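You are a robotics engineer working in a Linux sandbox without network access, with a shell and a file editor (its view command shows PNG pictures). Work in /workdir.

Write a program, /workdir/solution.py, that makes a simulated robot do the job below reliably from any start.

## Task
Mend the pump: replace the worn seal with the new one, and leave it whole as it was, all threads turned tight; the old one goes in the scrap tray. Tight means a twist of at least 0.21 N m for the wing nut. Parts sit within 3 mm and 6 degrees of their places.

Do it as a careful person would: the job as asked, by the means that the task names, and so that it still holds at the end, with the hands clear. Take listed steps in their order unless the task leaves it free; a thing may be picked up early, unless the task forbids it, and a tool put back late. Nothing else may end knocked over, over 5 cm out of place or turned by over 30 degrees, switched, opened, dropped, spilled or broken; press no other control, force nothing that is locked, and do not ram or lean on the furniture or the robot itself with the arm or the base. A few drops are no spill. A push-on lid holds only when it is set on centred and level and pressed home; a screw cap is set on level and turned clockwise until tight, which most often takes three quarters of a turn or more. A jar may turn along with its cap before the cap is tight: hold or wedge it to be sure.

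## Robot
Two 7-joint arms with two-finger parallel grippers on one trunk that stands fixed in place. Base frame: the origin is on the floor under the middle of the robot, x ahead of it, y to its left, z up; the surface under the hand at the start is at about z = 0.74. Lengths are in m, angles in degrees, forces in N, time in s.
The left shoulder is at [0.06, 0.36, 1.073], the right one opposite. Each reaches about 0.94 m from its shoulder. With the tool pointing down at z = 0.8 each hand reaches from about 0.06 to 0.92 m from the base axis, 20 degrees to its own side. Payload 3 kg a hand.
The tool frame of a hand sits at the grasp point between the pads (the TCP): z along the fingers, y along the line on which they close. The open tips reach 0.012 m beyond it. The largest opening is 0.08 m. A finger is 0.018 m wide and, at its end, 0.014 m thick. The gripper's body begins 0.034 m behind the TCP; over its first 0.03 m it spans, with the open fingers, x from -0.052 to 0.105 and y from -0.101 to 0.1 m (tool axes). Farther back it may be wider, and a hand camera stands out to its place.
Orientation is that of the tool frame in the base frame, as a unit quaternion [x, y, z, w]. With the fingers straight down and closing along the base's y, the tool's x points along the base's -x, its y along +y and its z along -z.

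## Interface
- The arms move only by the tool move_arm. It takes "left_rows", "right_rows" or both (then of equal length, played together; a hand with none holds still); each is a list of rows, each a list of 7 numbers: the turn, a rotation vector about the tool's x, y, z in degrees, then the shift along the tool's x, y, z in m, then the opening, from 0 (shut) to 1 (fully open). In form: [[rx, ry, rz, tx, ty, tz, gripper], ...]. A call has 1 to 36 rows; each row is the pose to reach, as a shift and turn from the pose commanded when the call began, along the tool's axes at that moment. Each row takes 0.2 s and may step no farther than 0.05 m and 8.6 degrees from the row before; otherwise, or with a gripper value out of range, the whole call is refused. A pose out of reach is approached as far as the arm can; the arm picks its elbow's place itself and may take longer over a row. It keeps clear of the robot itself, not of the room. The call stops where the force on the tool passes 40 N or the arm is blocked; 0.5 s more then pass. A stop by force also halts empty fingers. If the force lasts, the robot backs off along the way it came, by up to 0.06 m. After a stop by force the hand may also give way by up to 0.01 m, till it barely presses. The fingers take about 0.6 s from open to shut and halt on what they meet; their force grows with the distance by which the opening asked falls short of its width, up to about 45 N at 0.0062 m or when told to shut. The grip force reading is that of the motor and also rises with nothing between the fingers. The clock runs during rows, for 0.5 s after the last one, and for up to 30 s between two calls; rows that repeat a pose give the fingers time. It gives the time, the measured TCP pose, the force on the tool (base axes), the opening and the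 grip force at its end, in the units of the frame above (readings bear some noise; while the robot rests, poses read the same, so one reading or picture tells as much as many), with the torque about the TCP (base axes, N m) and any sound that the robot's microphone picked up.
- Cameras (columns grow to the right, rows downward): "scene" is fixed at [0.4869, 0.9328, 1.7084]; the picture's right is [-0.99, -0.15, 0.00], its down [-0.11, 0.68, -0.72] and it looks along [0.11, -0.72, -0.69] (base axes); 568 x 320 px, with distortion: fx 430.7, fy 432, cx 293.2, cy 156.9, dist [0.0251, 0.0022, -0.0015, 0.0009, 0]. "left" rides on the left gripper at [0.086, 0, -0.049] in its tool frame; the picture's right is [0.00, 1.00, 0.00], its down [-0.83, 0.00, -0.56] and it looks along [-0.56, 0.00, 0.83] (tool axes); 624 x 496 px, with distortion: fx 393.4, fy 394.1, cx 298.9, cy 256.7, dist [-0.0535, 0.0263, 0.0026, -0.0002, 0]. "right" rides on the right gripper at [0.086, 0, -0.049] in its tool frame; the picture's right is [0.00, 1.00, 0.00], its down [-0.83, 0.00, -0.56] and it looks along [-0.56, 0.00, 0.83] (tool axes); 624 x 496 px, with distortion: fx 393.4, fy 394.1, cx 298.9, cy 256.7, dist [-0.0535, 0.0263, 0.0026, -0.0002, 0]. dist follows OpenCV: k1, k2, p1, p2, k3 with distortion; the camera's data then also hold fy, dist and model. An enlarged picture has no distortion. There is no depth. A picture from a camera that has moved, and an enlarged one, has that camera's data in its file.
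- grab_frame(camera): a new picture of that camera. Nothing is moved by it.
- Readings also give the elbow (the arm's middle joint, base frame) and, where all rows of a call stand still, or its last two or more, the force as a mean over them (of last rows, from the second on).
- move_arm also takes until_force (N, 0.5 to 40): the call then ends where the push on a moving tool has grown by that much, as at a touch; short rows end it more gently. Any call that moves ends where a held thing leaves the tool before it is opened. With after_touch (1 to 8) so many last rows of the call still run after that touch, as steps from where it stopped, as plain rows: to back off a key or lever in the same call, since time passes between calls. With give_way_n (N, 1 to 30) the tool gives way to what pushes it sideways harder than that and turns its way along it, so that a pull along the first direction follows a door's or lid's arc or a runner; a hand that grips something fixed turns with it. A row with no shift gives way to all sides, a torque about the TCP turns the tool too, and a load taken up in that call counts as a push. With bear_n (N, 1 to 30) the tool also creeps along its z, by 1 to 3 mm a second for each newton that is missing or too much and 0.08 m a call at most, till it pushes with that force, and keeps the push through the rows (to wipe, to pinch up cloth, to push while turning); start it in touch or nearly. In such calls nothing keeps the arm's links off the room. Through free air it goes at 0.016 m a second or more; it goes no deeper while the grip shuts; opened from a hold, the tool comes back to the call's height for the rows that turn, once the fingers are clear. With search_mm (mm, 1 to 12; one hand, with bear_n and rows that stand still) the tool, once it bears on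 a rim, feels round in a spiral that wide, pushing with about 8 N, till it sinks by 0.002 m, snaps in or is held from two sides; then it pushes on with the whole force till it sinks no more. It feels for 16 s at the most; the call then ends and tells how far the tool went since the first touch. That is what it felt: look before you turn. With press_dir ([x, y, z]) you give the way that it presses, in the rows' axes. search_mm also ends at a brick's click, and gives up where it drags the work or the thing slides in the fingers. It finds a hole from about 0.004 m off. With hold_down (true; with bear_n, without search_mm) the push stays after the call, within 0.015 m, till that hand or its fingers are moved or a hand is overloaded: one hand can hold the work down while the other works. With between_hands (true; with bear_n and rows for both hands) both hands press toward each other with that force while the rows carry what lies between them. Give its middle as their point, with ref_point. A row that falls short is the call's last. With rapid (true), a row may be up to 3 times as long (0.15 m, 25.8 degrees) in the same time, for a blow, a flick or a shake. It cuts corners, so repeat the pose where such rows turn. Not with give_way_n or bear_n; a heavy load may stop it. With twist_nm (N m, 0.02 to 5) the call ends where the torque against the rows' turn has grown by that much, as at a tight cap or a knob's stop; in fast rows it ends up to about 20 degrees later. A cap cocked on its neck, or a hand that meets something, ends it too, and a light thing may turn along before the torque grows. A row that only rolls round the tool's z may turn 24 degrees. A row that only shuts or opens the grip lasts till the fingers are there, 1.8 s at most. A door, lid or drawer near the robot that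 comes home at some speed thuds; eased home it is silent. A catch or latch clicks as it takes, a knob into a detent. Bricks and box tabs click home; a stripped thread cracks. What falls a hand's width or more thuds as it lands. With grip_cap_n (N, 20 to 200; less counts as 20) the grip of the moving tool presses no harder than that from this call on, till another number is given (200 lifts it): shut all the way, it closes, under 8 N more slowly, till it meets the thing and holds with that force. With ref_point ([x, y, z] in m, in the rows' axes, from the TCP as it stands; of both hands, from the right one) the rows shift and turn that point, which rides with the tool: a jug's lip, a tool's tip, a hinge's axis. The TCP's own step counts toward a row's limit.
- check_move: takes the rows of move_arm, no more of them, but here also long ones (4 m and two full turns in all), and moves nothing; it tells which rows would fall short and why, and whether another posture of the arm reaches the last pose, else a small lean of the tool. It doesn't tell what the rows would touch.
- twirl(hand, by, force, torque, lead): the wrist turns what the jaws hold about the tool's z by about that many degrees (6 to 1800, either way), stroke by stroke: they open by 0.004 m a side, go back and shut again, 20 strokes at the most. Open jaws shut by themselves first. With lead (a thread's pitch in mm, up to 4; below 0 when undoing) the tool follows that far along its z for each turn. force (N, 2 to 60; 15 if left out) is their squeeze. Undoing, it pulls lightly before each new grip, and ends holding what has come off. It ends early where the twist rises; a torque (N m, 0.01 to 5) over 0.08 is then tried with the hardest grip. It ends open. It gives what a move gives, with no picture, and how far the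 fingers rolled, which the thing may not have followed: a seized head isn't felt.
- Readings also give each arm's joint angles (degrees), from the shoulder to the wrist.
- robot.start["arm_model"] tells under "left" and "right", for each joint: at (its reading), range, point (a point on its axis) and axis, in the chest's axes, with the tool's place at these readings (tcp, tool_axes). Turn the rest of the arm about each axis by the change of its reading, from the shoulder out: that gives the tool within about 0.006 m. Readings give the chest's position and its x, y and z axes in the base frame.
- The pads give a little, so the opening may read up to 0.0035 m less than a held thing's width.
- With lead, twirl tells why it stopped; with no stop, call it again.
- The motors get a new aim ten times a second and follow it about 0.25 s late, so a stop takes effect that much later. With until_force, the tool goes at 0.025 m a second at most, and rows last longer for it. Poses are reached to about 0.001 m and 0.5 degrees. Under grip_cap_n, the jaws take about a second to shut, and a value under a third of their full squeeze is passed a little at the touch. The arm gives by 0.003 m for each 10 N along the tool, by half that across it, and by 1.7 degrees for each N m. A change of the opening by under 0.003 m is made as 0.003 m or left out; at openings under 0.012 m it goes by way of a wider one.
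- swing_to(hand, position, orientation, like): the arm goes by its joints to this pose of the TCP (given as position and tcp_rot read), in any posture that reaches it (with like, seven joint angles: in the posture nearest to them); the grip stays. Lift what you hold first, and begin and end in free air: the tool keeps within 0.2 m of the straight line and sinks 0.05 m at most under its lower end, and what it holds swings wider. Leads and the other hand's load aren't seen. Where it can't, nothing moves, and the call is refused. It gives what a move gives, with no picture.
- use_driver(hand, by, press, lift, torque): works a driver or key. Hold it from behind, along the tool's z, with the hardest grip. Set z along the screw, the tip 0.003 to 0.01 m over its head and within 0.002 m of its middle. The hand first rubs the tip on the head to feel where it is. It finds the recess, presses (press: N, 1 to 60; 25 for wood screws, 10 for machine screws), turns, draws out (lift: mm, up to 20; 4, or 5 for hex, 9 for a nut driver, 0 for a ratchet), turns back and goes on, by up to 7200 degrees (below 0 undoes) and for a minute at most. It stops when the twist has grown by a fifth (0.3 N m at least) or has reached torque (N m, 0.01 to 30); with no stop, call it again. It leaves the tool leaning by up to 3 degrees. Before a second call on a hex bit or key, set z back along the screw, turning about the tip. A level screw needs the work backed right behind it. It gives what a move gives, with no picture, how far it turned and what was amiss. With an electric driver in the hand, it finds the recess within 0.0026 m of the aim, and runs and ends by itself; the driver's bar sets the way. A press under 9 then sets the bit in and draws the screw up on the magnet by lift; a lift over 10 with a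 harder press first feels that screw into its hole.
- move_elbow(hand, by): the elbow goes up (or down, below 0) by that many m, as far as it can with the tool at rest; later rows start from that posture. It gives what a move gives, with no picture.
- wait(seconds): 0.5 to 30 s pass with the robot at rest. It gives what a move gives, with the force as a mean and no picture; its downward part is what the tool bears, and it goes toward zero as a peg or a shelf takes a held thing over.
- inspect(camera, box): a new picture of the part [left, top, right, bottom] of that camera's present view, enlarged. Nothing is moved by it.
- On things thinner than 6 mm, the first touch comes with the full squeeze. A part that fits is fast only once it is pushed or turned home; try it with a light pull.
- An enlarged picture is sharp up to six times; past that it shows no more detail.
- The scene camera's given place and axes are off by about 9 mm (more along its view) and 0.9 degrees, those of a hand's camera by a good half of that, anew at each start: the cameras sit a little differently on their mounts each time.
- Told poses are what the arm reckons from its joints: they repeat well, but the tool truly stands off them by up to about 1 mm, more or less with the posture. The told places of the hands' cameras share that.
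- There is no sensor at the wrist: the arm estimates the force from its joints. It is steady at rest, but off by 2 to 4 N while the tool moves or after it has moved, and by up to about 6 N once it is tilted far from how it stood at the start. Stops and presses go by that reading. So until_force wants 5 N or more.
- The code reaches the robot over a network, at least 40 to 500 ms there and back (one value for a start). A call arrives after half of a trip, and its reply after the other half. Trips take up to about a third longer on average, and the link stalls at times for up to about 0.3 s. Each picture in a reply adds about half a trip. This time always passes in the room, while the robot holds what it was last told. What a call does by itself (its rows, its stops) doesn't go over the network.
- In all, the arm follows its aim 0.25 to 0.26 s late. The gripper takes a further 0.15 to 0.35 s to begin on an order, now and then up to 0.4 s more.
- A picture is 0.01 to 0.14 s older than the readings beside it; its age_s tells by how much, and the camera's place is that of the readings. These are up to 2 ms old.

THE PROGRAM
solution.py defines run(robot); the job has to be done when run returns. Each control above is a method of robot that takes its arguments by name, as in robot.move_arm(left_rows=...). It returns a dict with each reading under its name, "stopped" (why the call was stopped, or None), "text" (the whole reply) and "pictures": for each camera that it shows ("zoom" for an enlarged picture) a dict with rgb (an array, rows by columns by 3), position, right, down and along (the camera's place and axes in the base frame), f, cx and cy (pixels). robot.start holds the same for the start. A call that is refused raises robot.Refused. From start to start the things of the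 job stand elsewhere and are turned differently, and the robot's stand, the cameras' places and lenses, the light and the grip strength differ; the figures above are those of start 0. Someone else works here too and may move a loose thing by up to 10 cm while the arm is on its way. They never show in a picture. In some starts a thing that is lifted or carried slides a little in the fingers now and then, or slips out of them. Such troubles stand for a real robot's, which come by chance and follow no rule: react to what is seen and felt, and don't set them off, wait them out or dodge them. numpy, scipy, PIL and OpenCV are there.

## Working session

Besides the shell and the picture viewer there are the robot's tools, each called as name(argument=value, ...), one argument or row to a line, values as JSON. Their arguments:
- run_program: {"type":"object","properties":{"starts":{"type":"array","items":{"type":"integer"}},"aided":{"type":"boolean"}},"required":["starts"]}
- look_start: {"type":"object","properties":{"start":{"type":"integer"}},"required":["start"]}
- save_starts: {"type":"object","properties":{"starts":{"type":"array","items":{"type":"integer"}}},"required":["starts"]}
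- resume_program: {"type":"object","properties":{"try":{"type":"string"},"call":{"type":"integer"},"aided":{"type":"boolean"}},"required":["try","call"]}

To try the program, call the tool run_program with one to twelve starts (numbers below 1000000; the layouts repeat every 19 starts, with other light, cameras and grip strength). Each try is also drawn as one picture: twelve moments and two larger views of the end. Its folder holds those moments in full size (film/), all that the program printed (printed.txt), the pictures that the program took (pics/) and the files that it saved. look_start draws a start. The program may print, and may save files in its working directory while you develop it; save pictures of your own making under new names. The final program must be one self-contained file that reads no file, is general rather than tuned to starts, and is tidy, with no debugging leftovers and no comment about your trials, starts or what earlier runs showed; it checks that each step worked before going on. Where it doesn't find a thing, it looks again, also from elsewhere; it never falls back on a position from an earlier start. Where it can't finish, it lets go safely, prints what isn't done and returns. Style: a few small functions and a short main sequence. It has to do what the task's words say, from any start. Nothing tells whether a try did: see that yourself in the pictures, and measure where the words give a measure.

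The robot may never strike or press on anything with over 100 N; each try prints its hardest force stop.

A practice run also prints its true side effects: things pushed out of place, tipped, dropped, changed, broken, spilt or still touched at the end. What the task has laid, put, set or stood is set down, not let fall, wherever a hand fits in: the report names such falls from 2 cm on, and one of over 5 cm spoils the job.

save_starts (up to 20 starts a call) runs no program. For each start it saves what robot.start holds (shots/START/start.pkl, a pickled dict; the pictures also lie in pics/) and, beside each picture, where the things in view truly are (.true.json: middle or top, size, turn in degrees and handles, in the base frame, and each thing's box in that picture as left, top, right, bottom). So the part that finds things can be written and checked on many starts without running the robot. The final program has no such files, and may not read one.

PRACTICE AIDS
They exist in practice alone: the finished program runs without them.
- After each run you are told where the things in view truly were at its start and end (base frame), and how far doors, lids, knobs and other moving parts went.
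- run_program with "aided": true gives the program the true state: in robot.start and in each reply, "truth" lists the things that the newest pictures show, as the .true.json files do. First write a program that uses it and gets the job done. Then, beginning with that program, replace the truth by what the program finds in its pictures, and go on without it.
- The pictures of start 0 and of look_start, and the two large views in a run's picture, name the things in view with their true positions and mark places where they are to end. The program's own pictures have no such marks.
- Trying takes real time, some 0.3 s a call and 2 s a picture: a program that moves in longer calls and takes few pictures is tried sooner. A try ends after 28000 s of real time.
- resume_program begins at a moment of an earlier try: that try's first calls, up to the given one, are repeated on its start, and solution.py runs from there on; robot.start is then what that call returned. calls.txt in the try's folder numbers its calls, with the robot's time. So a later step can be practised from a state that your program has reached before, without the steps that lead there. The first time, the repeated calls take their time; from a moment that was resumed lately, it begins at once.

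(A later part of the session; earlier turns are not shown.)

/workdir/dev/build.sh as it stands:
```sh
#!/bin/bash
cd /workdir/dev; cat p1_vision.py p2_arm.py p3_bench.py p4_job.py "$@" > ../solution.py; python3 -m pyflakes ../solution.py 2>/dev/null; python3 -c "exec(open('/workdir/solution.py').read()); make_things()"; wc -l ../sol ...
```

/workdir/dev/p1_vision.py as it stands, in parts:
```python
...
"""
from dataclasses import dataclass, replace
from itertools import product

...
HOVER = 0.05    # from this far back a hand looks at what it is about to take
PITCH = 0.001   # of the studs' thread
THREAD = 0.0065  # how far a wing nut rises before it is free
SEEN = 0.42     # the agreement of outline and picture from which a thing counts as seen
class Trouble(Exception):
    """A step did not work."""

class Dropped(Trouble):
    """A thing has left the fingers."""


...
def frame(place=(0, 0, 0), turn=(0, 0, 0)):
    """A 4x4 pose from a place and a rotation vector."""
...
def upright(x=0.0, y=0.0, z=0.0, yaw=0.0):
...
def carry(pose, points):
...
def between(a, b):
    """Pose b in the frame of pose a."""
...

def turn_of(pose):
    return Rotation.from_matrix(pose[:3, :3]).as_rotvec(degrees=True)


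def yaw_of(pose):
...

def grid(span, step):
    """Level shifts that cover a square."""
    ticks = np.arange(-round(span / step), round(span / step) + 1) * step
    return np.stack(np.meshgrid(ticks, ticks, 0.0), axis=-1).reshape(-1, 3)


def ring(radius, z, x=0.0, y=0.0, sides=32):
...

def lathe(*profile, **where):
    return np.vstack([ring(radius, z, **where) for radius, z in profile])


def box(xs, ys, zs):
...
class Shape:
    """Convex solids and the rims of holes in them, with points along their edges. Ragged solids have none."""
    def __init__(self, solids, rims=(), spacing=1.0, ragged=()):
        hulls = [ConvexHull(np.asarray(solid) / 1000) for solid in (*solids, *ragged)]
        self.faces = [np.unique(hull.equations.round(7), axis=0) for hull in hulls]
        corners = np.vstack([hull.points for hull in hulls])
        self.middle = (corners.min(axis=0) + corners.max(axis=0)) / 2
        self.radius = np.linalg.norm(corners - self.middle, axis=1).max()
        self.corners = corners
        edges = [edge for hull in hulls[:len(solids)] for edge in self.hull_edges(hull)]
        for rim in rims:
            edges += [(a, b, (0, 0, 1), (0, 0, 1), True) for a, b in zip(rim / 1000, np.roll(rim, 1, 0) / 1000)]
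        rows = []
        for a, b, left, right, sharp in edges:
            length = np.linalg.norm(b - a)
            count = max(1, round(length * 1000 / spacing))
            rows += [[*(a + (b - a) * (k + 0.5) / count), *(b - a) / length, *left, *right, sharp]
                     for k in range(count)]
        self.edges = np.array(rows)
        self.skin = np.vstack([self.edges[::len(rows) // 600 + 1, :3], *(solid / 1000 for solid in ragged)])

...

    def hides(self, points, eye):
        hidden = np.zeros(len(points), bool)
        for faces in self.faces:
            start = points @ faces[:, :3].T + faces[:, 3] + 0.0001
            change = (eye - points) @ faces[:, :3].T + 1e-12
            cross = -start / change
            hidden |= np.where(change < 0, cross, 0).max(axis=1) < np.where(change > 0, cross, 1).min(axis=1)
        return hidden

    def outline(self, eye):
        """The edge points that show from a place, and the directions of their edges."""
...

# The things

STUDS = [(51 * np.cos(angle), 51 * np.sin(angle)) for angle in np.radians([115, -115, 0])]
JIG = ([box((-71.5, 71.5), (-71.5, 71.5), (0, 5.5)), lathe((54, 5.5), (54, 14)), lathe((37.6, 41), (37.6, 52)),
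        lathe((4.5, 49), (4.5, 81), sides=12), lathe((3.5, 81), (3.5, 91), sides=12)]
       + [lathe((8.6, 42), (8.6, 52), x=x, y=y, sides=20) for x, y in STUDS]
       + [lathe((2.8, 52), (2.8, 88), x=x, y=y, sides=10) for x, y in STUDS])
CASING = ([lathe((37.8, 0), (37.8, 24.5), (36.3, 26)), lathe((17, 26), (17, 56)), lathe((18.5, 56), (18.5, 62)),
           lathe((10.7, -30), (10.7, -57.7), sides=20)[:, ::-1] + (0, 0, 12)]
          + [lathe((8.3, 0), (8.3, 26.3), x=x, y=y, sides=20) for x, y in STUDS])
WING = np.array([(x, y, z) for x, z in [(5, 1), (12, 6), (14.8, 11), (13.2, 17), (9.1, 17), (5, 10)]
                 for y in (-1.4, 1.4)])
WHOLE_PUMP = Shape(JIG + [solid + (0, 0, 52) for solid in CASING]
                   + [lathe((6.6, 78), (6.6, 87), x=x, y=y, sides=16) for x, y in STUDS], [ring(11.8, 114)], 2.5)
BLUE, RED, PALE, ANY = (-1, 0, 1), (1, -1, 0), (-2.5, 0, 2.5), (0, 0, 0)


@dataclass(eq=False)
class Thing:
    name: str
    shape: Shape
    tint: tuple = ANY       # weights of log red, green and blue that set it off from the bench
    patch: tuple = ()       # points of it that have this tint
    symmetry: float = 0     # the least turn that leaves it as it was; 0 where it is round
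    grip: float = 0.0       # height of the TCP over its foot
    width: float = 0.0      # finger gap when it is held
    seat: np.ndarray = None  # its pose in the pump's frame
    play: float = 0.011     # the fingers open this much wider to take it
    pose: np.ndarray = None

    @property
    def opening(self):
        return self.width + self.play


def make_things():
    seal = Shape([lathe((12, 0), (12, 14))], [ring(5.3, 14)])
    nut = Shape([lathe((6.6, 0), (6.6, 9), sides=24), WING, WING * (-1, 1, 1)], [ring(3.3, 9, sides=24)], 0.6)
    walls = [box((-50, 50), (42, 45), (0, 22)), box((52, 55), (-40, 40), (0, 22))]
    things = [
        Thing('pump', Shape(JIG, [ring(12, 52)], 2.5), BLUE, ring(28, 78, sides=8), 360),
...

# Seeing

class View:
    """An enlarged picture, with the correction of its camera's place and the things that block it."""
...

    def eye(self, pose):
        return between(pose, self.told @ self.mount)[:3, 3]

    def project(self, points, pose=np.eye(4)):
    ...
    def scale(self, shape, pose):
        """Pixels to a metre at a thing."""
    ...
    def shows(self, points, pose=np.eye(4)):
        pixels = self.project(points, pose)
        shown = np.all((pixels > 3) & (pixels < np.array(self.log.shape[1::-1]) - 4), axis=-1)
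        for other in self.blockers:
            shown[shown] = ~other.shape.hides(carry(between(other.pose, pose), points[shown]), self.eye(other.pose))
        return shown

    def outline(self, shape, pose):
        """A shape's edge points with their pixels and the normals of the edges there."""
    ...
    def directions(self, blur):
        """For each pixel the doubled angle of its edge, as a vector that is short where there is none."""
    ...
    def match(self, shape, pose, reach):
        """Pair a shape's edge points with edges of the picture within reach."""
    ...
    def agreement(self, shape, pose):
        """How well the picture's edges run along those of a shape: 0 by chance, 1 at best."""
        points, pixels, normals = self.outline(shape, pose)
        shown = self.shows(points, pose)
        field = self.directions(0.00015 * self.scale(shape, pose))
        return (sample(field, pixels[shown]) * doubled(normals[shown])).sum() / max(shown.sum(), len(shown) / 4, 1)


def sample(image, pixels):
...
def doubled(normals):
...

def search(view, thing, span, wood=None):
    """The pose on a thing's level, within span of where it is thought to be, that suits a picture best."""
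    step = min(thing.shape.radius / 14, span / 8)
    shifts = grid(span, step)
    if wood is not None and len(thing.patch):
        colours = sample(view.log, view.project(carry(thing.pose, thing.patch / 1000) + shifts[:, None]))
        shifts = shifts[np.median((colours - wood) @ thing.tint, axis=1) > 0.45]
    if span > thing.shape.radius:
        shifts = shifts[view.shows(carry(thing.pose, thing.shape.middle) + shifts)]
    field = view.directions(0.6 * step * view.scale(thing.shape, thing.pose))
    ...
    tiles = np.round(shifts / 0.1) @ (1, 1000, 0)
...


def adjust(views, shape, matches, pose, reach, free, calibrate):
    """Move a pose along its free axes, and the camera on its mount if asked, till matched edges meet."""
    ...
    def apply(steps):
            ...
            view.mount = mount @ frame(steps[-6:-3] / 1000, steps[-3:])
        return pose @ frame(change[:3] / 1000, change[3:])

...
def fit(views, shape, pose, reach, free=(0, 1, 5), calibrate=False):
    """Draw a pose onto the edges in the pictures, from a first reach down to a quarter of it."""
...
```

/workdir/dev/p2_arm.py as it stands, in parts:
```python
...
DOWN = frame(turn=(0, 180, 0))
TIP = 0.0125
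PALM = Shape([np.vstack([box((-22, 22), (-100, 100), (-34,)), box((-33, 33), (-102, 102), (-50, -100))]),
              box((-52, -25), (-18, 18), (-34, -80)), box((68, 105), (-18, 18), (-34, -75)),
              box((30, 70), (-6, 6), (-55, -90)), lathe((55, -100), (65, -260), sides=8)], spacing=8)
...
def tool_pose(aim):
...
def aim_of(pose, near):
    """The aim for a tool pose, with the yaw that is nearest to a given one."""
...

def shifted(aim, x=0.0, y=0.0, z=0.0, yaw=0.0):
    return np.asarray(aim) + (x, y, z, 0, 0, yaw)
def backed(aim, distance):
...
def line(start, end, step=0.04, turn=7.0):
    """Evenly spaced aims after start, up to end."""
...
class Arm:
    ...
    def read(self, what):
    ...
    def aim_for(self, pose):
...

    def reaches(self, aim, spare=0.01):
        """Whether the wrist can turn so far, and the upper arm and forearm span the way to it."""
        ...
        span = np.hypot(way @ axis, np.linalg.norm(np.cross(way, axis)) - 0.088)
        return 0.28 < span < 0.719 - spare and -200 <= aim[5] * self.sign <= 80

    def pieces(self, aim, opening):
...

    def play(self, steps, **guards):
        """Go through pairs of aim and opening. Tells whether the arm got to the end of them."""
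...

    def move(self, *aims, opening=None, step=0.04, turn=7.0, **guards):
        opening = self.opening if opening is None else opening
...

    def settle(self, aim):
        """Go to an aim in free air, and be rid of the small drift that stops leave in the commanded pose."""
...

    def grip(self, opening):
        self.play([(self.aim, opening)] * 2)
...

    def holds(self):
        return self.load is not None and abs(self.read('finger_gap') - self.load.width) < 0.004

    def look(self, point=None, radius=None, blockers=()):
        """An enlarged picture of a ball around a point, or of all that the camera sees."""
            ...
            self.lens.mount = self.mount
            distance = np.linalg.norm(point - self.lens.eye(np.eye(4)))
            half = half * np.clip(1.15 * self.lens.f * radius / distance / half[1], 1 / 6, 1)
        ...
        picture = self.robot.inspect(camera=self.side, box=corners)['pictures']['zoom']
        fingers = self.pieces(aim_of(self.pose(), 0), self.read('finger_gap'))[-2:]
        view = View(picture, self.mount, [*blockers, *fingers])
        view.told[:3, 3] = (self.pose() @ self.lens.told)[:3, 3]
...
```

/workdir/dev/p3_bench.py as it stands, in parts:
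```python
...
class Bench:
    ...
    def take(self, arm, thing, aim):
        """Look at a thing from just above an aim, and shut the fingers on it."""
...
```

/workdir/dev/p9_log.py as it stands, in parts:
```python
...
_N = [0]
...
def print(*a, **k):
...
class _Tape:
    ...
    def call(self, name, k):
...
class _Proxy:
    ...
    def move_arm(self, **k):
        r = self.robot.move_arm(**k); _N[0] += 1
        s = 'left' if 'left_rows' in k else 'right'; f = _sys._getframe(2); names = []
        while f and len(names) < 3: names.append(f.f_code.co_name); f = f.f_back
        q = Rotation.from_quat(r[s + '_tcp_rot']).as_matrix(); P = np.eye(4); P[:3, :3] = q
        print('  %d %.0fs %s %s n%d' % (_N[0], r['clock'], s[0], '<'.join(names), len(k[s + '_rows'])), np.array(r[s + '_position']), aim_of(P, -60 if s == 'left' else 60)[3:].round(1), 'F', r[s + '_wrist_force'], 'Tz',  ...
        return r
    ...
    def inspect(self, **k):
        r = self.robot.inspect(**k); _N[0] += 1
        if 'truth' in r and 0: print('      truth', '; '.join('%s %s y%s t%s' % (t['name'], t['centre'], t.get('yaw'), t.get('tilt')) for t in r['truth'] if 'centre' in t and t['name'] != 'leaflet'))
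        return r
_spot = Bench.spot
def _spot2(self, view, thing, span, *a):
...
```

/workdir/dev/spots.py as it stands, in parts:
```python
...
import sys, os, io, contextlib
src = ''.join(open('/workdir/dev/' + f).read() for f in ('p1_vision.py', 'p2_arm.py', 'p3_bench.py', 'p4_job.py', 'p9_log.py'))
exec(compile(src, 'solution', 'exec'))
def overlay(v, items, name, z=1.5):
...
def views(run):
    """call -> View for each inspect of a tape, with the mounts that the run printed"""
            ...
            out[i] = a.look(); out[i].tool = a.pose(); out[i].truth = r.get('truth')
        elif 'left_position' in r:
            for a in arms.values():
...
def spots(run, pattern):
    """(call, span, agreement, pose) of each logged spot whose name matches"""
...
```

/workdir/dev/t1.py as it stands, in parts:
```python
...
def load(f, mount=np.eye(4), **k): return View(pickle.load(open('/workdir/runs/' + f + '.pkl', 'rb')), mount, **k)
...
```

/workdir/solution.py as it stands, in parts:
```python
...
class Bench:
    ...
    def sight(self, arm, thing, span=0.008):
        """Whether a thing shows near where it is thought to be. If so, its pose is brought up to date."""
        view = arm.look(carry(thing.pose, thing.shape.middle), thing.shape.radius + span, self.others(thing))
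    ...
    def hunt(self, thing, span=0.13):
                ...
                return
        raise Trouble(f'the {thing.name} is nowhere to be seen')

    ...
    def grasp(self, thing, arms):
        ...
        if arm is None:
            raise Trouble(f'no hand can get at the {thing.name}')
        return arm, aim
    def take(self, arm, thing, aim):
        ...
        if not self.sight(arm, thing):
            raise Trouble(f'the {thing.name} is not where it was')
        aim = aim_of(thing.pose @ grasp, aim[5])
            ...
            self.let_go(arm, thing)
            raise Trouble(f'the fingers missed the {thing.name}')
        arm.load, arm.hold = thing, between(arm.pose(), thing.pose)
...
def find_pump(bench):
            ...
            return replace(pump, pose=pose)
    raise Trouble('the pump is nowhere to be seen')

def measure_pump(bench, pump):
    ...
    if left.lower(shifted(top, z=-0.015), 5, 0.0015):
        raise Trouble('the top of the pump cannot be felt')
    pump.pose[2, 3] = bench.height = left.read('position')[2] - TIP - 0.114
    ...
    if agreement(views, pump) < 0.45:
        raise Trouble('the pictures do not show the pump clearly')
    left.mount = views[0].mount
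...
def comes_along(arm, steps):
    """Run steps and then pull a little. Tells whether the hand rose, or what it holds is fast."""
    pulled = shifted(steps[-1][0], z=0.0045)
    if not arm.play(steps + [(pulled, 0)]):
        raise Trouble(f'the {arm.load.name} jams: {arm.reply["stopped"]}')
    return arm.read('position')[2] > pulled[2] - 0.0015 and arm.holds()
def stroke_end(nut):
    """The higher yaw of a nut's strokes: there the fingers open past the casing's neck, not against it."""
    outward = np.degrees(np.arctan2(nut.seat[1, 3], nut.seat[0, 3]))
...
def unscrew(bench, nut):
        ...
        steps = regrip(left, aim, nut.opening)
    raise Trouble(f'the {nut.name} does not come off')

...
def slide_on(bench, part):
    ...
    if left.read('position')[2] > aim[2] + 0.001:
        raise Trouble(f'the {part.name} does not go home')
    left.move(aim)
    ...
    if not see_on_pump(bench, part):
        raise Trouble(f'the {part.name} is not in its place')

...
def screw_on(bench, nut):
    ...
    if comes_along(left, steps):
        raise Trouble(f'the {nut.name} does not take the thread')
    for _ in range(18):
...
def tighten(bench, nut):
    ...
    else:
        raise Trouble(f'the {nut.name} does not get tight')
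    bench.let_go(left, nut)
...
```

View /tmp/m.png

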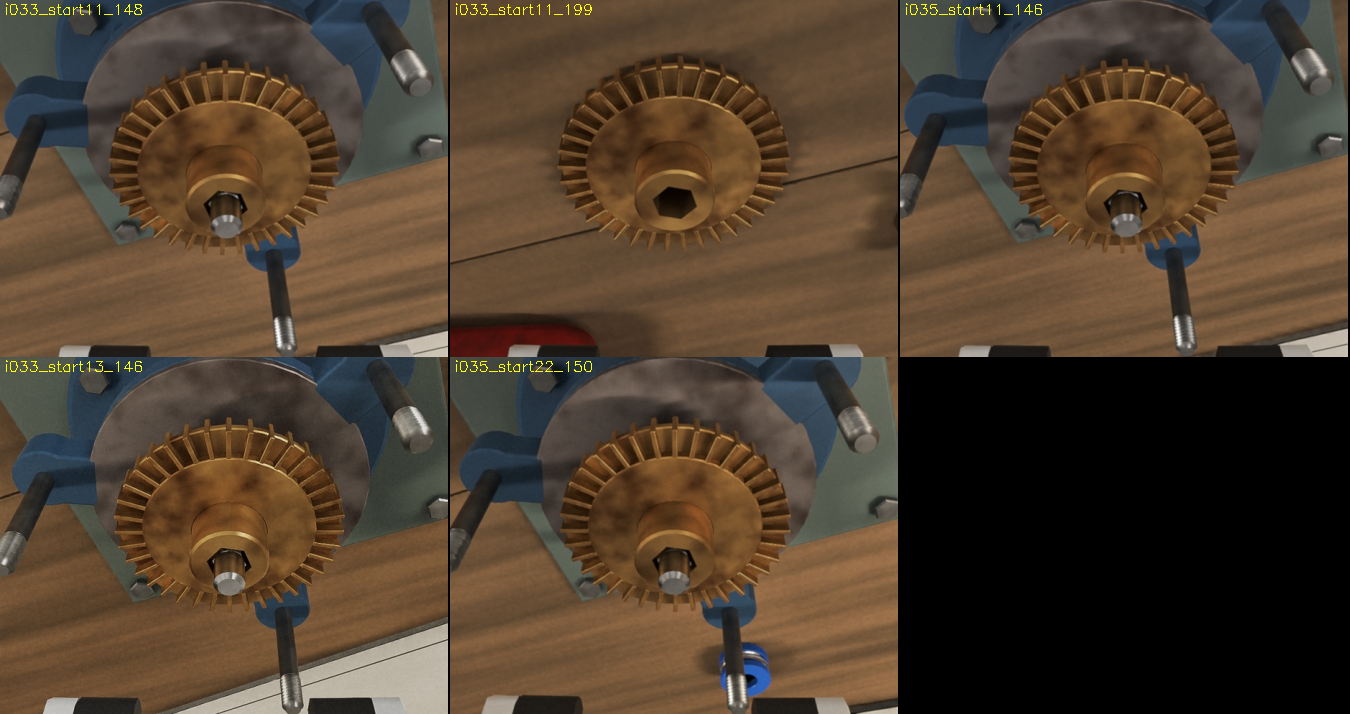

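```bash
cd /workdir/runs; python3 - <<'E'
import re,glob,collections,numpy as np
np.set_printoptions(precision=2,suppress=True,linewidth=200)
D=collections.defaultdict(list); G=collections.defaultdict(list)
for f in glob.glob('03[35]_*/log.txt'):
    L=open(f).read().splitlines(); last=None
    for i,l in enumerate(L):
        m=re.search(r'spot (\D+?) ?\d? span (\S+) agree (\S+) \[(.*?)\] yaw (\S+) moved \[(.*?)\]',l)
        if m:
            z=float(m[4].split()[2]); ctx=re.search(r's [lr] (\S+)',L[i-1]); ctx=ctx[1].split('<')[-1] if ctx else 'x'
            D[(m[1],m[2],'pump' if z>.77 else 'bench',ctx)].append((float(m[3]),np.linalg.norm(np.array(m[6].split(),float)))); last=m[1]
        m=re.search(r'grip<take.*gap (\S+)',l)
        if m: G[last].append(float(m[1]))
for k in sorted(D):
    a=np.array(D[k]); print(k,len(a),'agree',np.quantile(a[:,0],[0,.1,.5,1]),'moved',np.quantile(a[:,1],[.5,.9,1]))
for k in G: print(k,min(G[k]),np.median(G[k]),max(G[k]))
E
grep -h calib 035_*/log.txt | cut -c1-200 | sed 's/  */ /g' | awk 'NR%3==0' | cut -d']' -f2- | head -10
```

```text
('casing', '0.004', 'bench', 'pick') 1 agree [0.69 0.69 0.69 0.69] moved [0.3 0.3 0.3]
('casing', '0.004', 'pump', 'lift_off') 14 agree [0.52 0.53 0.56 0.6 ] moved [0.22 0.41 0.45]
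('casing', '0.004', 'pump', 'see_on_pump') 1 agree [0.59 0.59 0.59 0.59] moved [0.14 0.14 0.14]
('casing', '0.008', 'bench', 'take') 1 agree [0.68 0.68 0.68 0.68] moved [0.41 0.41 0.41]
('casing', '0.008', 'pump', 'take') 14 agree [0.58 0.59 0.59 0.63] moved [0.34 0.73 1.21]
('impeller', '0.004', 'bench', 'pick') 1 agree [0.63 0.63 0.63 0.63] moved [1.3 1.3 1.3]
('impeller', '0.004', 'pump', 'lift_off') 14 agree [0.43 0.49 0.52 0.6 ] moved [0.52 0.79 0.86]
('impeller', '0.004', 'pump', 'see_on_pump') 1 agree [0.59 0.59 0.59 0.59] moved [0.5 0.5 0.5]
('impeller', '0.008', 'bench', 'take') 1 agree [0.64 0.64 0.64 0.64] moved [0.92 0.92 0.92]
('impeller', '0.008', 'pump', 'take') 14 agree [0.55 0.56 0.61 0.65] moved [0.7  1.21 1.36]
('leaflet', '0.330', 'bench', 'x') 42 agree [0.19 0.34 0.86 0.97] moved [109.09 175.23 344.41]
('new seal', '0.004', 'bench', 'pick') 1 agree [0.58 0.58 0.58 0.58] moved [0.2 0.2 0.2]
('new seal', '0.004', 'pump', 'see_on_pump') 1 agree [0.81 0.81 0.81 0.81] moved [0.64 0.64 0.64]
('new seal', '0.008', 'bench', 'take') 1 agree [0.79 0.79 0.79 0.79] moved [1.08 1.08 1.08]
('new seal', '0.330', 'bench', 'x') 42 agree [0.35 0.74 0.87 0.94] moved [155.11 188.18 247.2 ]
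('retainer', '0.004', 'bench', 'pick') 1 agree [0.58 0.58 0.58 0.58] moved [0.51 0.51 0.51]
('retainer', '0.004', 'pump', 'lift_off') 14 agree [0.49 0.51 0.56 0.62] moved [0.45 0.92 1.  ]
('retainer', '0.008', 'bench', 'take') 1 agree [0.79 0.79 0.79 0.79] moved [0.64 0.64 0.64]
('retainer', '0.008', 'pump', 'take') 14 agree [0.71 0.71 0.72 0.78] moved [0.46 1.02 1.22]
('tray', '0.015', 'bench', 'approach') 2 agree [0.38 0.39 0.42 0.45] moved [3.12 3.81 3.98]
('tray', '0.330', 'bench', 'x') 42 agree [0.12 0.21 0.56 0.67] moved [160.79 254.62 257.55]
('wing nut', '0.004', 'bench', 'pick') 2 agree [0.46 0.47 0.5  0.54] moved [0.65 0.81 0.85]
('wing nut', '0.004', 'pump', 'see_on_pump') 50 agree [0.4  0.41 0.45 0.58] moved [0.42 0.9  4.  ]
('wing nut', '0.004', 'pump', 'unscrew') 42 agree [0.42 0.45 0.52 0.6 ] moved [0.32 0.61 0.73]
('wing nut', '0.008', 'bench', 'take') 2 agree [0.56 0.56 0.57 0.59] moved [0.48 0.63 0.67]
('wing nut', '0.008', 'pump', 'take') 42 agree [0.56 0.6  0.64 0.69] moved [0.32 0.7  1.12]
('worn seal', '0.008', 'bench', 'set_down') 1 agree [0.71 0.71 0.71 0.71] moved [3.07 3.07 3.07]
wing nut 0.0109 0.0111 0.0112
casing 0.0323 0.0325 0.0328
retainer 0.0163 0.0165 0.0166
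impeller 0.0179 0.0182 0.0185
new seal 0.0227 0.0227 0.0227
 yaw 0.01 mount [-1.6776 -1.6778 -6.2481] [-0.2035 0.0932 -0.2642] [0.64 0.62 0.61]
 yaw -0.26 mount [1.7945 6.1386 1.6382] [0.0354 0.2367 0.5194] [0.64 0.63 0.62]
 yaw -0.04 mount [ 4.3014 -3.4427 4.6595] [0.0629 0.1297 0.0814] [0.65 0.64 0.63]
 yaw -0.03 mount [-1.8068 0.8013 0.3752] [ 0.318 0.0978 -0.3071] [0.6 0.63 0.63]
 yaw -0.03 mount [-0.1238 0.0951 -0.0029] [-0.0134 0.3034 -0.057 ] [0.64 0.58 0.62]
 yaw 0.03 mount [-2.9244 -1.9556 8.7514] [-0.2785 -0.2252 0.125 ] [0.63 0.65 0.63]
 yaw -0.06 mount [-3.5299 4.1991 -3.9863] [-0.5372 -0.6189 0.1462] [0.62 0.61 0.6 ]
 yaw 0.00 mount [-1.2661 3.4849 -0.9973] [-0.0049 -0.1528 0.6605] [0.65 0.62 0.61]
 yaw 0.04 mount [ 2.2762 -0.2531 1.8325] [0.5086 0.5227 0.7149] [0.62 0.62 0.61]
 yaw -0.09 mount [ 1.4588 0.0314 -4.1936] [-0.1565 -0.2925 -0.0223] [0.63 0.62 0.6 ]
```

```bash
cd /workdir/dev; cat > t6.py <<'E'
exec(open('spots.py').read())
fs=[]; T=make_things()
run='033_start11'; V=views(run)
S=spots(run,r'wing nut \d')
print([(c,a) for c,s,a,p in S])
for c,span,a,p in [S[i] for i in (0,1,3,9,11)]:
    overlay(V[c],[(T['wing nut 1'].shape,p)],'n%d'%c,1); fs.append('/tmp/rp/n%d.png'%c)
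c,s,a,p=spots(run,'tray')[-1]; overlay(V[c],[(T['tray'].shape,p)],'n%d'%c,1); fs.append('/tmp/rp/n%d.png'%c)
os.system('python3 mont.py 3 520 '+' '.join(fs))
E
python3 t6.py
```

```text
[(36, 0.44), (38, 0.61), (43, 0.45), (64, 0.4), (66, 0.53), (68, 0.58), (73, 0.5), (94, 0.45), (96, 0.63), (101, 0.45), (259, 0.59), (264, 0.54), (299, 0.51), (313, 0.56), (318, 0.46), (335, 0.47)]
```

View /tmp/m.png

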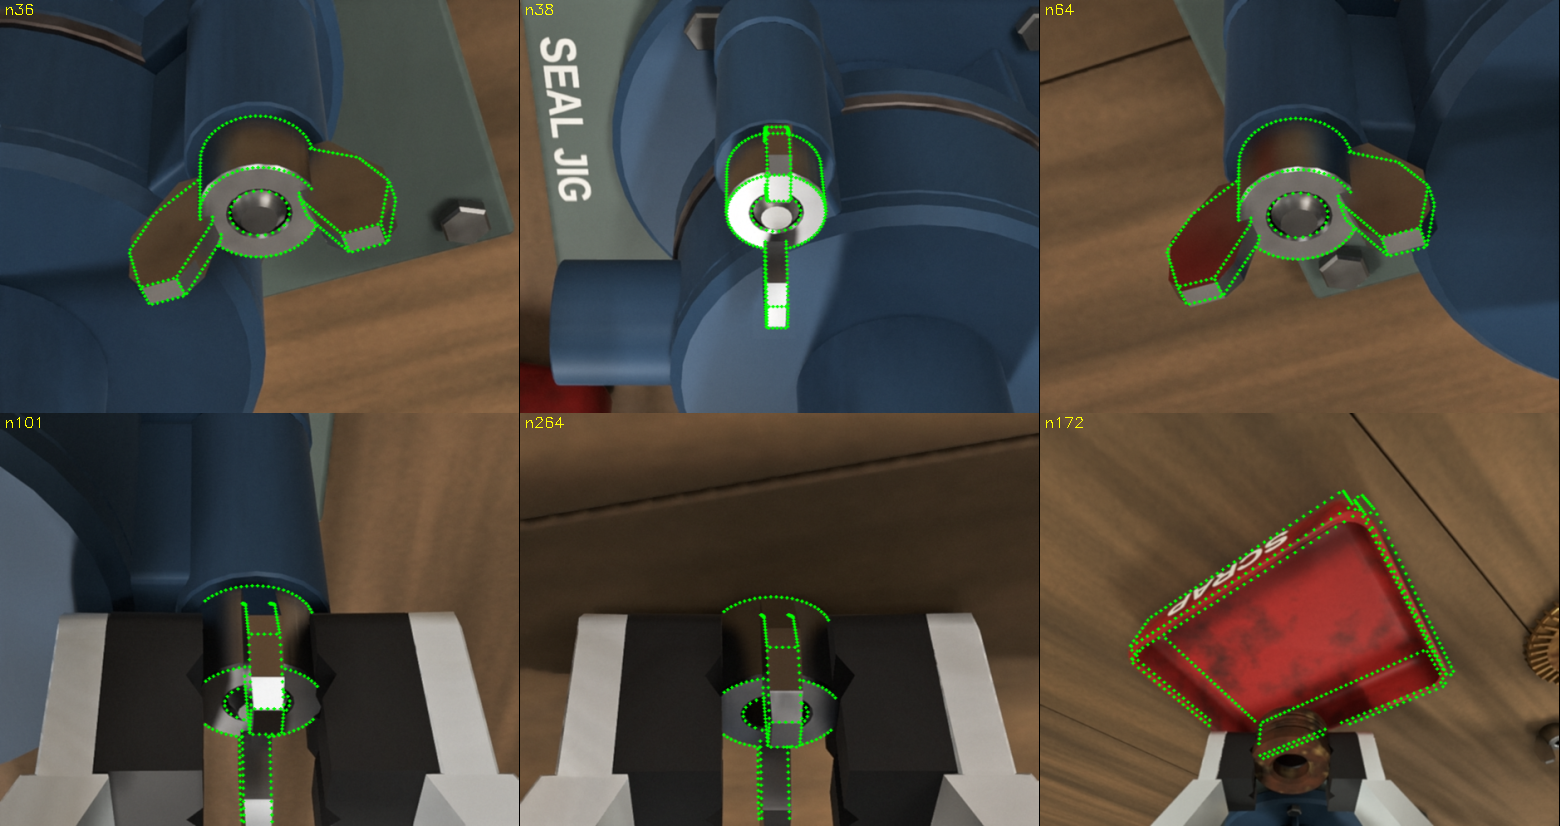

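```bash
cd /workdir/dev; cat > t7.py <<'E'
exec(open('spots.py').read())
from scipy.optimize import minimize
def rounded(x,y,r,z):
    a=np.radians(np.arange(4)[:,None]*90+np.linspace(0,90,5)).ravel()
    sx=np.repeat([1,-1,-1,1],5); sy=np.repeat([1,1,-1,-1],5)
    return np.c_[sx*(x-r)+r*np.cos(a), sy*(y-r)+r*np.sin(a), np.full(20,z)]
def shape(p):
    a,b,r,h,t,s,f,s2=p
    walls=[np.vstack([box((-a+r,a-r),(b-t+.5,b-.5),(h-.3,)),box((-a+r,a-r),(b-t-s+.5,b-s2-.5),(.3,))]), np.vstack([box((a-t+.5,a-.5),(-b+r,b-r),(h-.3,)),box((a-t-s+.5,a-s2-.5),(-b+r,b-r),(.3,))])]
    return Shape([], [rounded(a,b,r,h),rounded(a-t,b-t,r-t,h),rounded(a-t-s,b-t-s,max(r-t-s,1),f),rounded(a-s2,b-s2,r-s2,0)],3,ragged=walls+[w*(-1,-1,1) for w in walls])
items=[]
for run in ('033_start11','033_start13'):
    V=views(run); c,s,a,p=spots(run,'tray')[-1]; items.append([V[c],p])
for run in ('033_start4','035_start20','035_start22'):
    V=views(run); c,s,a,p=max(spots(run,'tray'),key=lambda x:x[2])
    best=max((V[k] for k in V if k<c+1), key=lambda v: v.agreement(make_things()['tray'].shape,p)*(v.shows(box((-.05,.05),(-.04,.04),(0,)),p).all())); items.append([best,p])
p=np.array([54,44,9,21,2,3,3,3.])
def score(p): 
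    sh=shape(p); return -np.mean([(sample(F, px:=v.outline(sh,q)[1][m:=v.shows(v.outline(sh,q)[0],q)])*doubled(v.outline(sh,q)[2][m])).sum()/m.sum() for (v,q),F in zip(items,Fs)])
for blur in (2.5,1.5,1):
    for it in items: it[1]=fit([it[0]],shape(p),it[1],.004)
    Fs=[v.directions(blur) for v,q in items]
    p=minimize(score,p,method='Nelder-Mead',options=dict(initial_simplex=np.vstack([p,p+np.eye(8)*blur*.7]),maxfev=250)).x
    print(p.round(1),[round(float(v.agreement(shape(p),q)),2) for v,q in items])
for i,(v,q) in enumerate(items[:3]): overlay(v,[(shape(p),q)],'t%d'%i,1)
os.system('python3 mont.py 3 520 /tmp/rp/t0.png /tmp/rp/t1.png /tmp/rp/t2.png')
E
time python3 t7.py
```

```text
[54.8 44.2 10.4 20.5  0.2  0.   4.8  4.5] [0.65, 0.6, 0.81, 0.83, 0.79]
[54.8 44.1 11.  20.   0.   0.2  4.8  4.7] [0.66, 0.62, 0.84, 0.82, 0.83]
[55.  44.2 10.9 19.8 -0.   0.6  4.9  4.7] [0.65, 0.63, 0.85, 0.82, 0.83]
real	0m25.880s
user	0m25.887s
sys	0m0.231s
```

```bash
cd /workdir/dev; mkdir -p old1; cp p?_*.py spots.py old1/; python3 - <<'E'
s=open('p1_vision.py').read()
def rep(a,b,n=1):
    global s
    assert s.count(a)>=1,a
    s=s.replace(a,b)
rep('''from dataclasses import dataclass, replace
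''','''from contextlib import suppress
from dataclasses import dataclass, replace
''')
rep('''class Dropped(Trouble):
    """A thing has left the fingers."""
''','''class Lost(Trouble):
    """A thing cannot be found."""
''')
rep('''def turn_of(pose):''','''def nudged(pose, shift=(0, 0, 0), turn=(0, 0, 0)):
    """A pose shifted, and turned on the spot, along the axes of the base."""
    return frame(pose[:3, 3] + shift, turn) @ frame(-pose[:3, 3]) @ pose


def turn_of(pose):''')
rep('''def grid(span, step):''','''def tilt_of(pose):
    return np.degrees(np.arccos(np.clip(pose[2, 2], -1, 1)))


def grid(span, step):''')
rep('''def lathe(*profile, **where):''','''def oblong(x, y, radius, z):
    """The rim of a rectangle with round corners."""
    rim = carry(upright(yaw=9), ring(radius, z, sides=20))
    return rim + np.sign(rim) * (x - radius, y - radius, 0)


def lathe(*profile, **where):''')
rep('''        corners = np.vstack([hull.points for hull in hulls])
        self.middle = (corners.min(axis=0) + corners.max(axis=0)) / 2
        self.radius = np.linalg.norm(corners - self.middle, axis=1).max()
        self.corners = corners
''','''        self.tops = {hull.max_bound[2] for hull in hulls}
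        self.corners = np.vstack([hull.points for hull in hulls])
        self.middle = (self.corners.min(axis=0) + self.corners.max(axis=0)) / 2
        self.radius = np.linalg.norm(self.corners - self.middle, axis=1).max()
''')
rep("(a, b, (0, 0, 1), (0, 0, 1), True)","(a, b, (0, 0, 1), (0, 0, -1), True)")
rep("len(rows) // 600 + 1","len(rows) // 400 + 1")
rep('''    def hides(self, points, eye):
        hidden = np.zeros(len(points), bool)
        for faces in self.faces:
            start = points @ faces[:, :3].T + faces[:, 3] + 0.0001
            change = (eye - points) @ faces[:, :3].T + 1e-12
            cross = -start / change
            hidden |= np.where(change < 0, cross, 0).max(axis=1) < np.where(change > 0, cross, 1).min(axis=1)
        return hidden
''','''    def passage(self, points, ways, margin):
        """What share of their ways points go before they have left the solids behind for good."""
        share = np.zeros(len(points))
        for faces in self.faces:
            change = ways @ faces[:, :3].T + 1e-12
            cross = (margin - points @ faces[:, :3].T - faces[:, 3]) / change
            enter, leave = np.where(change < 0, cross, 0).max(axis=1), np.where(change > 0, cross, 1).min(axis=1)
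            share = np.maximum(share, leave * (enter < leave))
        return share

    def hides(self, points, eye):
        return self.passage(points, eye - points, -0.0001) > 0
''')
a=s.index('# The things'); b=s.index('# Seeing')
s=s[:a]+'''# The things

STUDS = [(51 * np.cos(angle), 51 * np.sin(angle)) for angle in np.radians([115, -115, 0])]
JIG = ([box((-71.5, 71.5), (-71.5, 71.5), (0, 5.5)), lathe((54, 5.5), (54, 14)), lathe((37.6, 41), (37.6, 52)),
        lathe((4.5, 49), (4.5, 81), sides=12), lathe((3.5, 81), (3.5, 91), sides=12)]
       + [lathe((8.6, 42), (8.6, 52), x=x, y=y, sides=20) for x, y in STUDS]
       + [lathe((2.8, 52), (2.8, 88), x=x, y=y, sides=10) for x, y in STUDS])
CASING = ([lathe((37.8, 0), (37.8, 24.5), (36.3, 26)), lathe((17, 26), (17, 56)), lathe((18.5, 56), (18.5, 62)),
           lathe((10.7, -30), (10.7, -57.7), sides=20)[:, ::-1] + (0, 0, 12)]
          + [lathe((8.3, 0), (8.3, 26.3), x=x, y=y, sides=20) for x, y in STUDS])
WING = np.array([(x, y, z) for x, z in [(5, 1), (12, 6), (14.8, 11), (13.2, 17), (9.1, 17), (5, 10)]
                 for y in (-1.4, 1.4)])
WALLS = [np.vstack([box((-46, 46), (36, 39), (0,)), box((-46, 46), (41, 44), (19.8,))]),
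         np.vstack([box((47, 50), (-35, 35), (0,)), box((52, 54.8), (-35, 35), (19.8,))])]

WHOLE_PUMP = Shape(JIG + [solid + (0, 0, 52) for solid in CASING]
                   + [lathe((6.6, 78), (6.6, 87), x=x, y=y, sides=16) for x, y in STUDS], [ring(11.8, 114)], 2.5)
BARE_PUMP = Shape(JIG, [ring(12, 52)], 2.5, [lathe((30, 14), (30, 41), sides=16)])
COVER = Shape(CASING, [ring(11.8, 62)] + [ring(3.5, 26.3, x, y, 12) for x, y in STUDS], 2)
NUT = Shape([lathe((6.6, 0), (6.6, 9), sides=24), WING, WING * (-1, 1, 1)],
            [ring(3.3, z, sides=24) for z in (0, 9)], 0.6)
RETAINER = Shape([lathe((9, 0), (9, 11.9), (7.6, 13))], [ring(3.7, 0)])
IMPELLER = Shape([lathe((22, 3), (22, 6)), lathe((9.5, 6), (9.5, 17.5))], [ring(5.35, 18, sides=6)],
                 ragged=[lathe((29, 0), (29, 5.3))])
SEAL = Shape([lathe((12, 0), (12, 14))], [ring(5.3, 0), ring(5.3, 14)])
TRAY = Shape([], [oblong(55, 44.2, 11, 20), oblong(50.3, 39.5, 6, 0)], 3,
             [*WALLS, *(wall * (-1, -1, 1) for wall in WALLS), box((-47, 47), (-36, 36), (0, 4))])
LEAFLET = Shape([np.vstack([box((0, 193), (-210, 210), (0,)), box((141,), (-210, 210), (265,))])], spacing=8)

# Weights of log red, green and blue, and a constant, by which a colour is told from the bench's
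BLUE, NOT_BLUE, RED, PALE = (-1, 0, 1, -0.45), (1, 0, -1, 0.45), (1, -1, 0, -0.45), (-1, 0, 1, -0.18)


@dataclass(eq=False)
class Thing:
    name: str
    shape: Shape
    symmetry: float = 0       # the least turn that leaves it as it was; 0 where it is round
    tint: tuple = ()          # its colour, where that matters
    patch: tuple = ()         # points of it that have this colour
    seat: np.ndarray = None   # its pose in the pump's frame
    grip: float = 0.0         # the height of the TCP over its foot when it is held
    width: float = 0.0        # the finger gap then
    play: float = 0.011       # how much wider the fingers open around it
    falls: tuple = ()         # the tilt and roll of each way in which it may lie after a fall
    pose: np.ndarray = None

    @property
    def opening(self):
        return self.width + self.play if tilt_of(self.pose) < 40 else 2 * self.shape.radius + 0.008

    @property
    def middle(self):
        return carry(self.pose, self.shape.middle)

    def distance(self, points):
        return self.shape.distance(carry(np.linalg.inv(self.pose), points))

    def hides(self, points, eye):
        inward = np.linalg.inv(self.pose)
        return self.shape.hides(carry(inward, points), carry(inward, eye))

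    def attitudes(self):
        """Its poses when it stands or lies at the origin."""
        for tilt, roll in ((0, 0), *self.falls):
            pose = frame(turn=(tilt, 0, 0)) @ upright(yaw=roll)
            pose[:3, 3] -= (*carry(pose, self.shape.middle * (0, 0, 1))[:2], carry(pose, self.shape.corners)[:, 2].min())
            turns = 360 if tilt % 180 else self.symmetry
            yield from (upright(yaw=yaw_of(self.pose) + turn) @ pose for turn in np.arange(-turns / 2, turns / 2 + 1, 10))


def make_things():
    seal = dict(patch=ring(9, 13, sides=6), seat=upright(z=0.049), grip=0.0165, width=0.0223, falls=[(90, 0)])
    things = [
        Thing('pump', BARE_PUMP, 360, BLUE, ring(28, 78, sides=8)),
        Thing('leaflet', LEAFLET, 120, PALE, box((70,), (-120, -40, 40, 120), (130,))),
        Thing('tray', TRAY, 180, RED, ring(25, 12, sides=6)),
        Thing('casing', COVER, 360, BLUE, ring(28, 26, sides=8), upright(z=0.052), 0.050, 0.033),
        Thing('retainer', RETAINER, seat=upright(z=0.082), grip=0.0145, width=0.0167, falls=[(90, 0), (180, 0)]),
        Thing('impeller', IMPELLER, 60, seat=upright(z=0.063), grip=0.0215, width=0.0182),
        Thing('worn seal', SEAL, tint=NOT_BLUE, **seal),
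        Thing('new seal', SEAL, tint=BLUE, **seal)]
    things += [Thing(f'wing nut {n + 1}', NUT, 180, seat=upright(x / 1000, y / 1000, 0.078), grip=0.014, width=0.011,
                     play=0.0055, falls=[(90, 20), (90, -20), (180, 0)]) for n, (x, y) in enumerate(STUDS)]
    return {thing.name: thing for thing in things}


'''+s[b:]
rep('''    def eye(self, pose):''','''    def eye(self, pose=np.eye(4)):''')
rep('''            shown[shown] = ~other.shape.hides(carry(between(other.pose, pose), points[shown]), self.eye(other.pose))
        return shown
''','''            shown[shown] = ~other.hides(carry(pose, points[shown]), self.eye())
        return shown

    def tinted(self, thing, wood, shifts=np.zeros((1, 3))):
        """For each shift of a thing, whether the picture has its colour there."""
        colours = sample(self.log, self.project(carry(thing.pose, thing.patch / 1000) + shifts[:, None]))
        return np.median((colours - wood) @ thing.tint[:3], axis=1) + thing.tint[3] > 0

    def busy(self, points):
        """Whether the picture has edges of several directions at points, as wood grain has not."""
        corners = sum(cv2.cornerMinEigenVal(plane, 7) for plane in cv2.split(cv2.GaussianBlur(self.log, (0, 0), 1)))
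        return sample(cv2.dilate(corners, np.ones((9, 9)))[..., None], self.project(points))[..., 0] > 0.05 ** 2
''')
rep("len(shown) / 4, 1)","0.4 * len(shown), 1)")
a=s.index('def search(');b=s.index('def adjust(')
s=s[:a]+'''def best_pose(view, shape, poses, shifts, step):
    """Of some poses, each moved by all shifts, the one whose outline suits a picture best, with its score."""
    field = view.directions(0.6 * step * view.scale(shape, poses[0]))
    field = np.pad(field[1:-1, 1:-1], ((1, 1), (1, 1), (0, 0)))
    tiles = np.round(shifts / 0.1) @ (1, 1000, 0)
    best = (0.0, poses[0])
    for tile, pose in product(np.unique(tiles), poses):
        some = shifts[tiles == tile]
        points, _, normals = view.outline(shape, frame(some.mean(axis=0)) @ pose)
        stride = len(points) // max(70, 150000 // len(shifts)) + 1
        pixels = view.project(carry(pose, points[::stride]) + some[:, None])
        scores = (sample(field, pixels) * doubled(normals[::stride])).sum(axis=2).mean(axis=1)
        if scores.max() > best[0]:
            best = (scores.max(), frame(some[scores.argmax()]) @ pose)
    return best


def search(view, thing, span, wood=None):
    """The best pose within span of where a thing is thought to be. With the bench's colour given, its own counts."""
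    step = min(thing.shape.radius / 14, span / 8)
    shifts = grid(span, step)
    if wood is not None:
        shifts = shifts[view.tinted(thing, wood, shifts)]
        shifts = shifts[view.shows(thing.middle + shifts)]
    turns = np.arange(-thing.symmetry / 2, thing.symmetry / 2 + 1, 5)
    return best_pose(view, thing.shape, [nudged(thing.pose, turn=(0, 0, turn)) for turn in turns], shifts, step)


'''+s[b:]
rep("return pose @ frame(change[:3] / 1000, change[3:])","return nudged(pose, change[:3] / 1000, change[3:])")
s+='''

def triangulate(views, thing, span, reach, free, calibrate=False):
    """Find a thing in each of several pictures, and fit one pose to them all."""
    starts = [search(view, replace(thing, symmetry=min(30, thing.symmetry)), span)[1] for view in views]
    matches = [view.match(thing.shape, start, reach) for view, start in zip(views, starts)]
    pose = adjust(views, thing.shape, matches, thing.pose, 5 * reach, free, calibrate)
    return fit(views, thing.shape, pose, reach, free, calibrate)


def spot(view, thing, span, wood=None):
    """How well a thing shows within span of where it is thought to be, and its pose there."""
    pose = fit([view], thing.shape, search(view, thing, span, wood)[1], thing.shape.radius / 12)
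    return view.agreement(thing.shape, pose), pose
'''
open('p1_vision.py','w').write(s)

s=open('p2_arm.py').read()
rep('''TIP = 0.0125
''','''TIP = 0.0125
LEANS = (0, 10, -10, 20, -20, 30, 40)  # about the line on which the fingers close; above 0 the camera goes up
''')
rep('''def shifted(''','''def leaning(yaw, lean):
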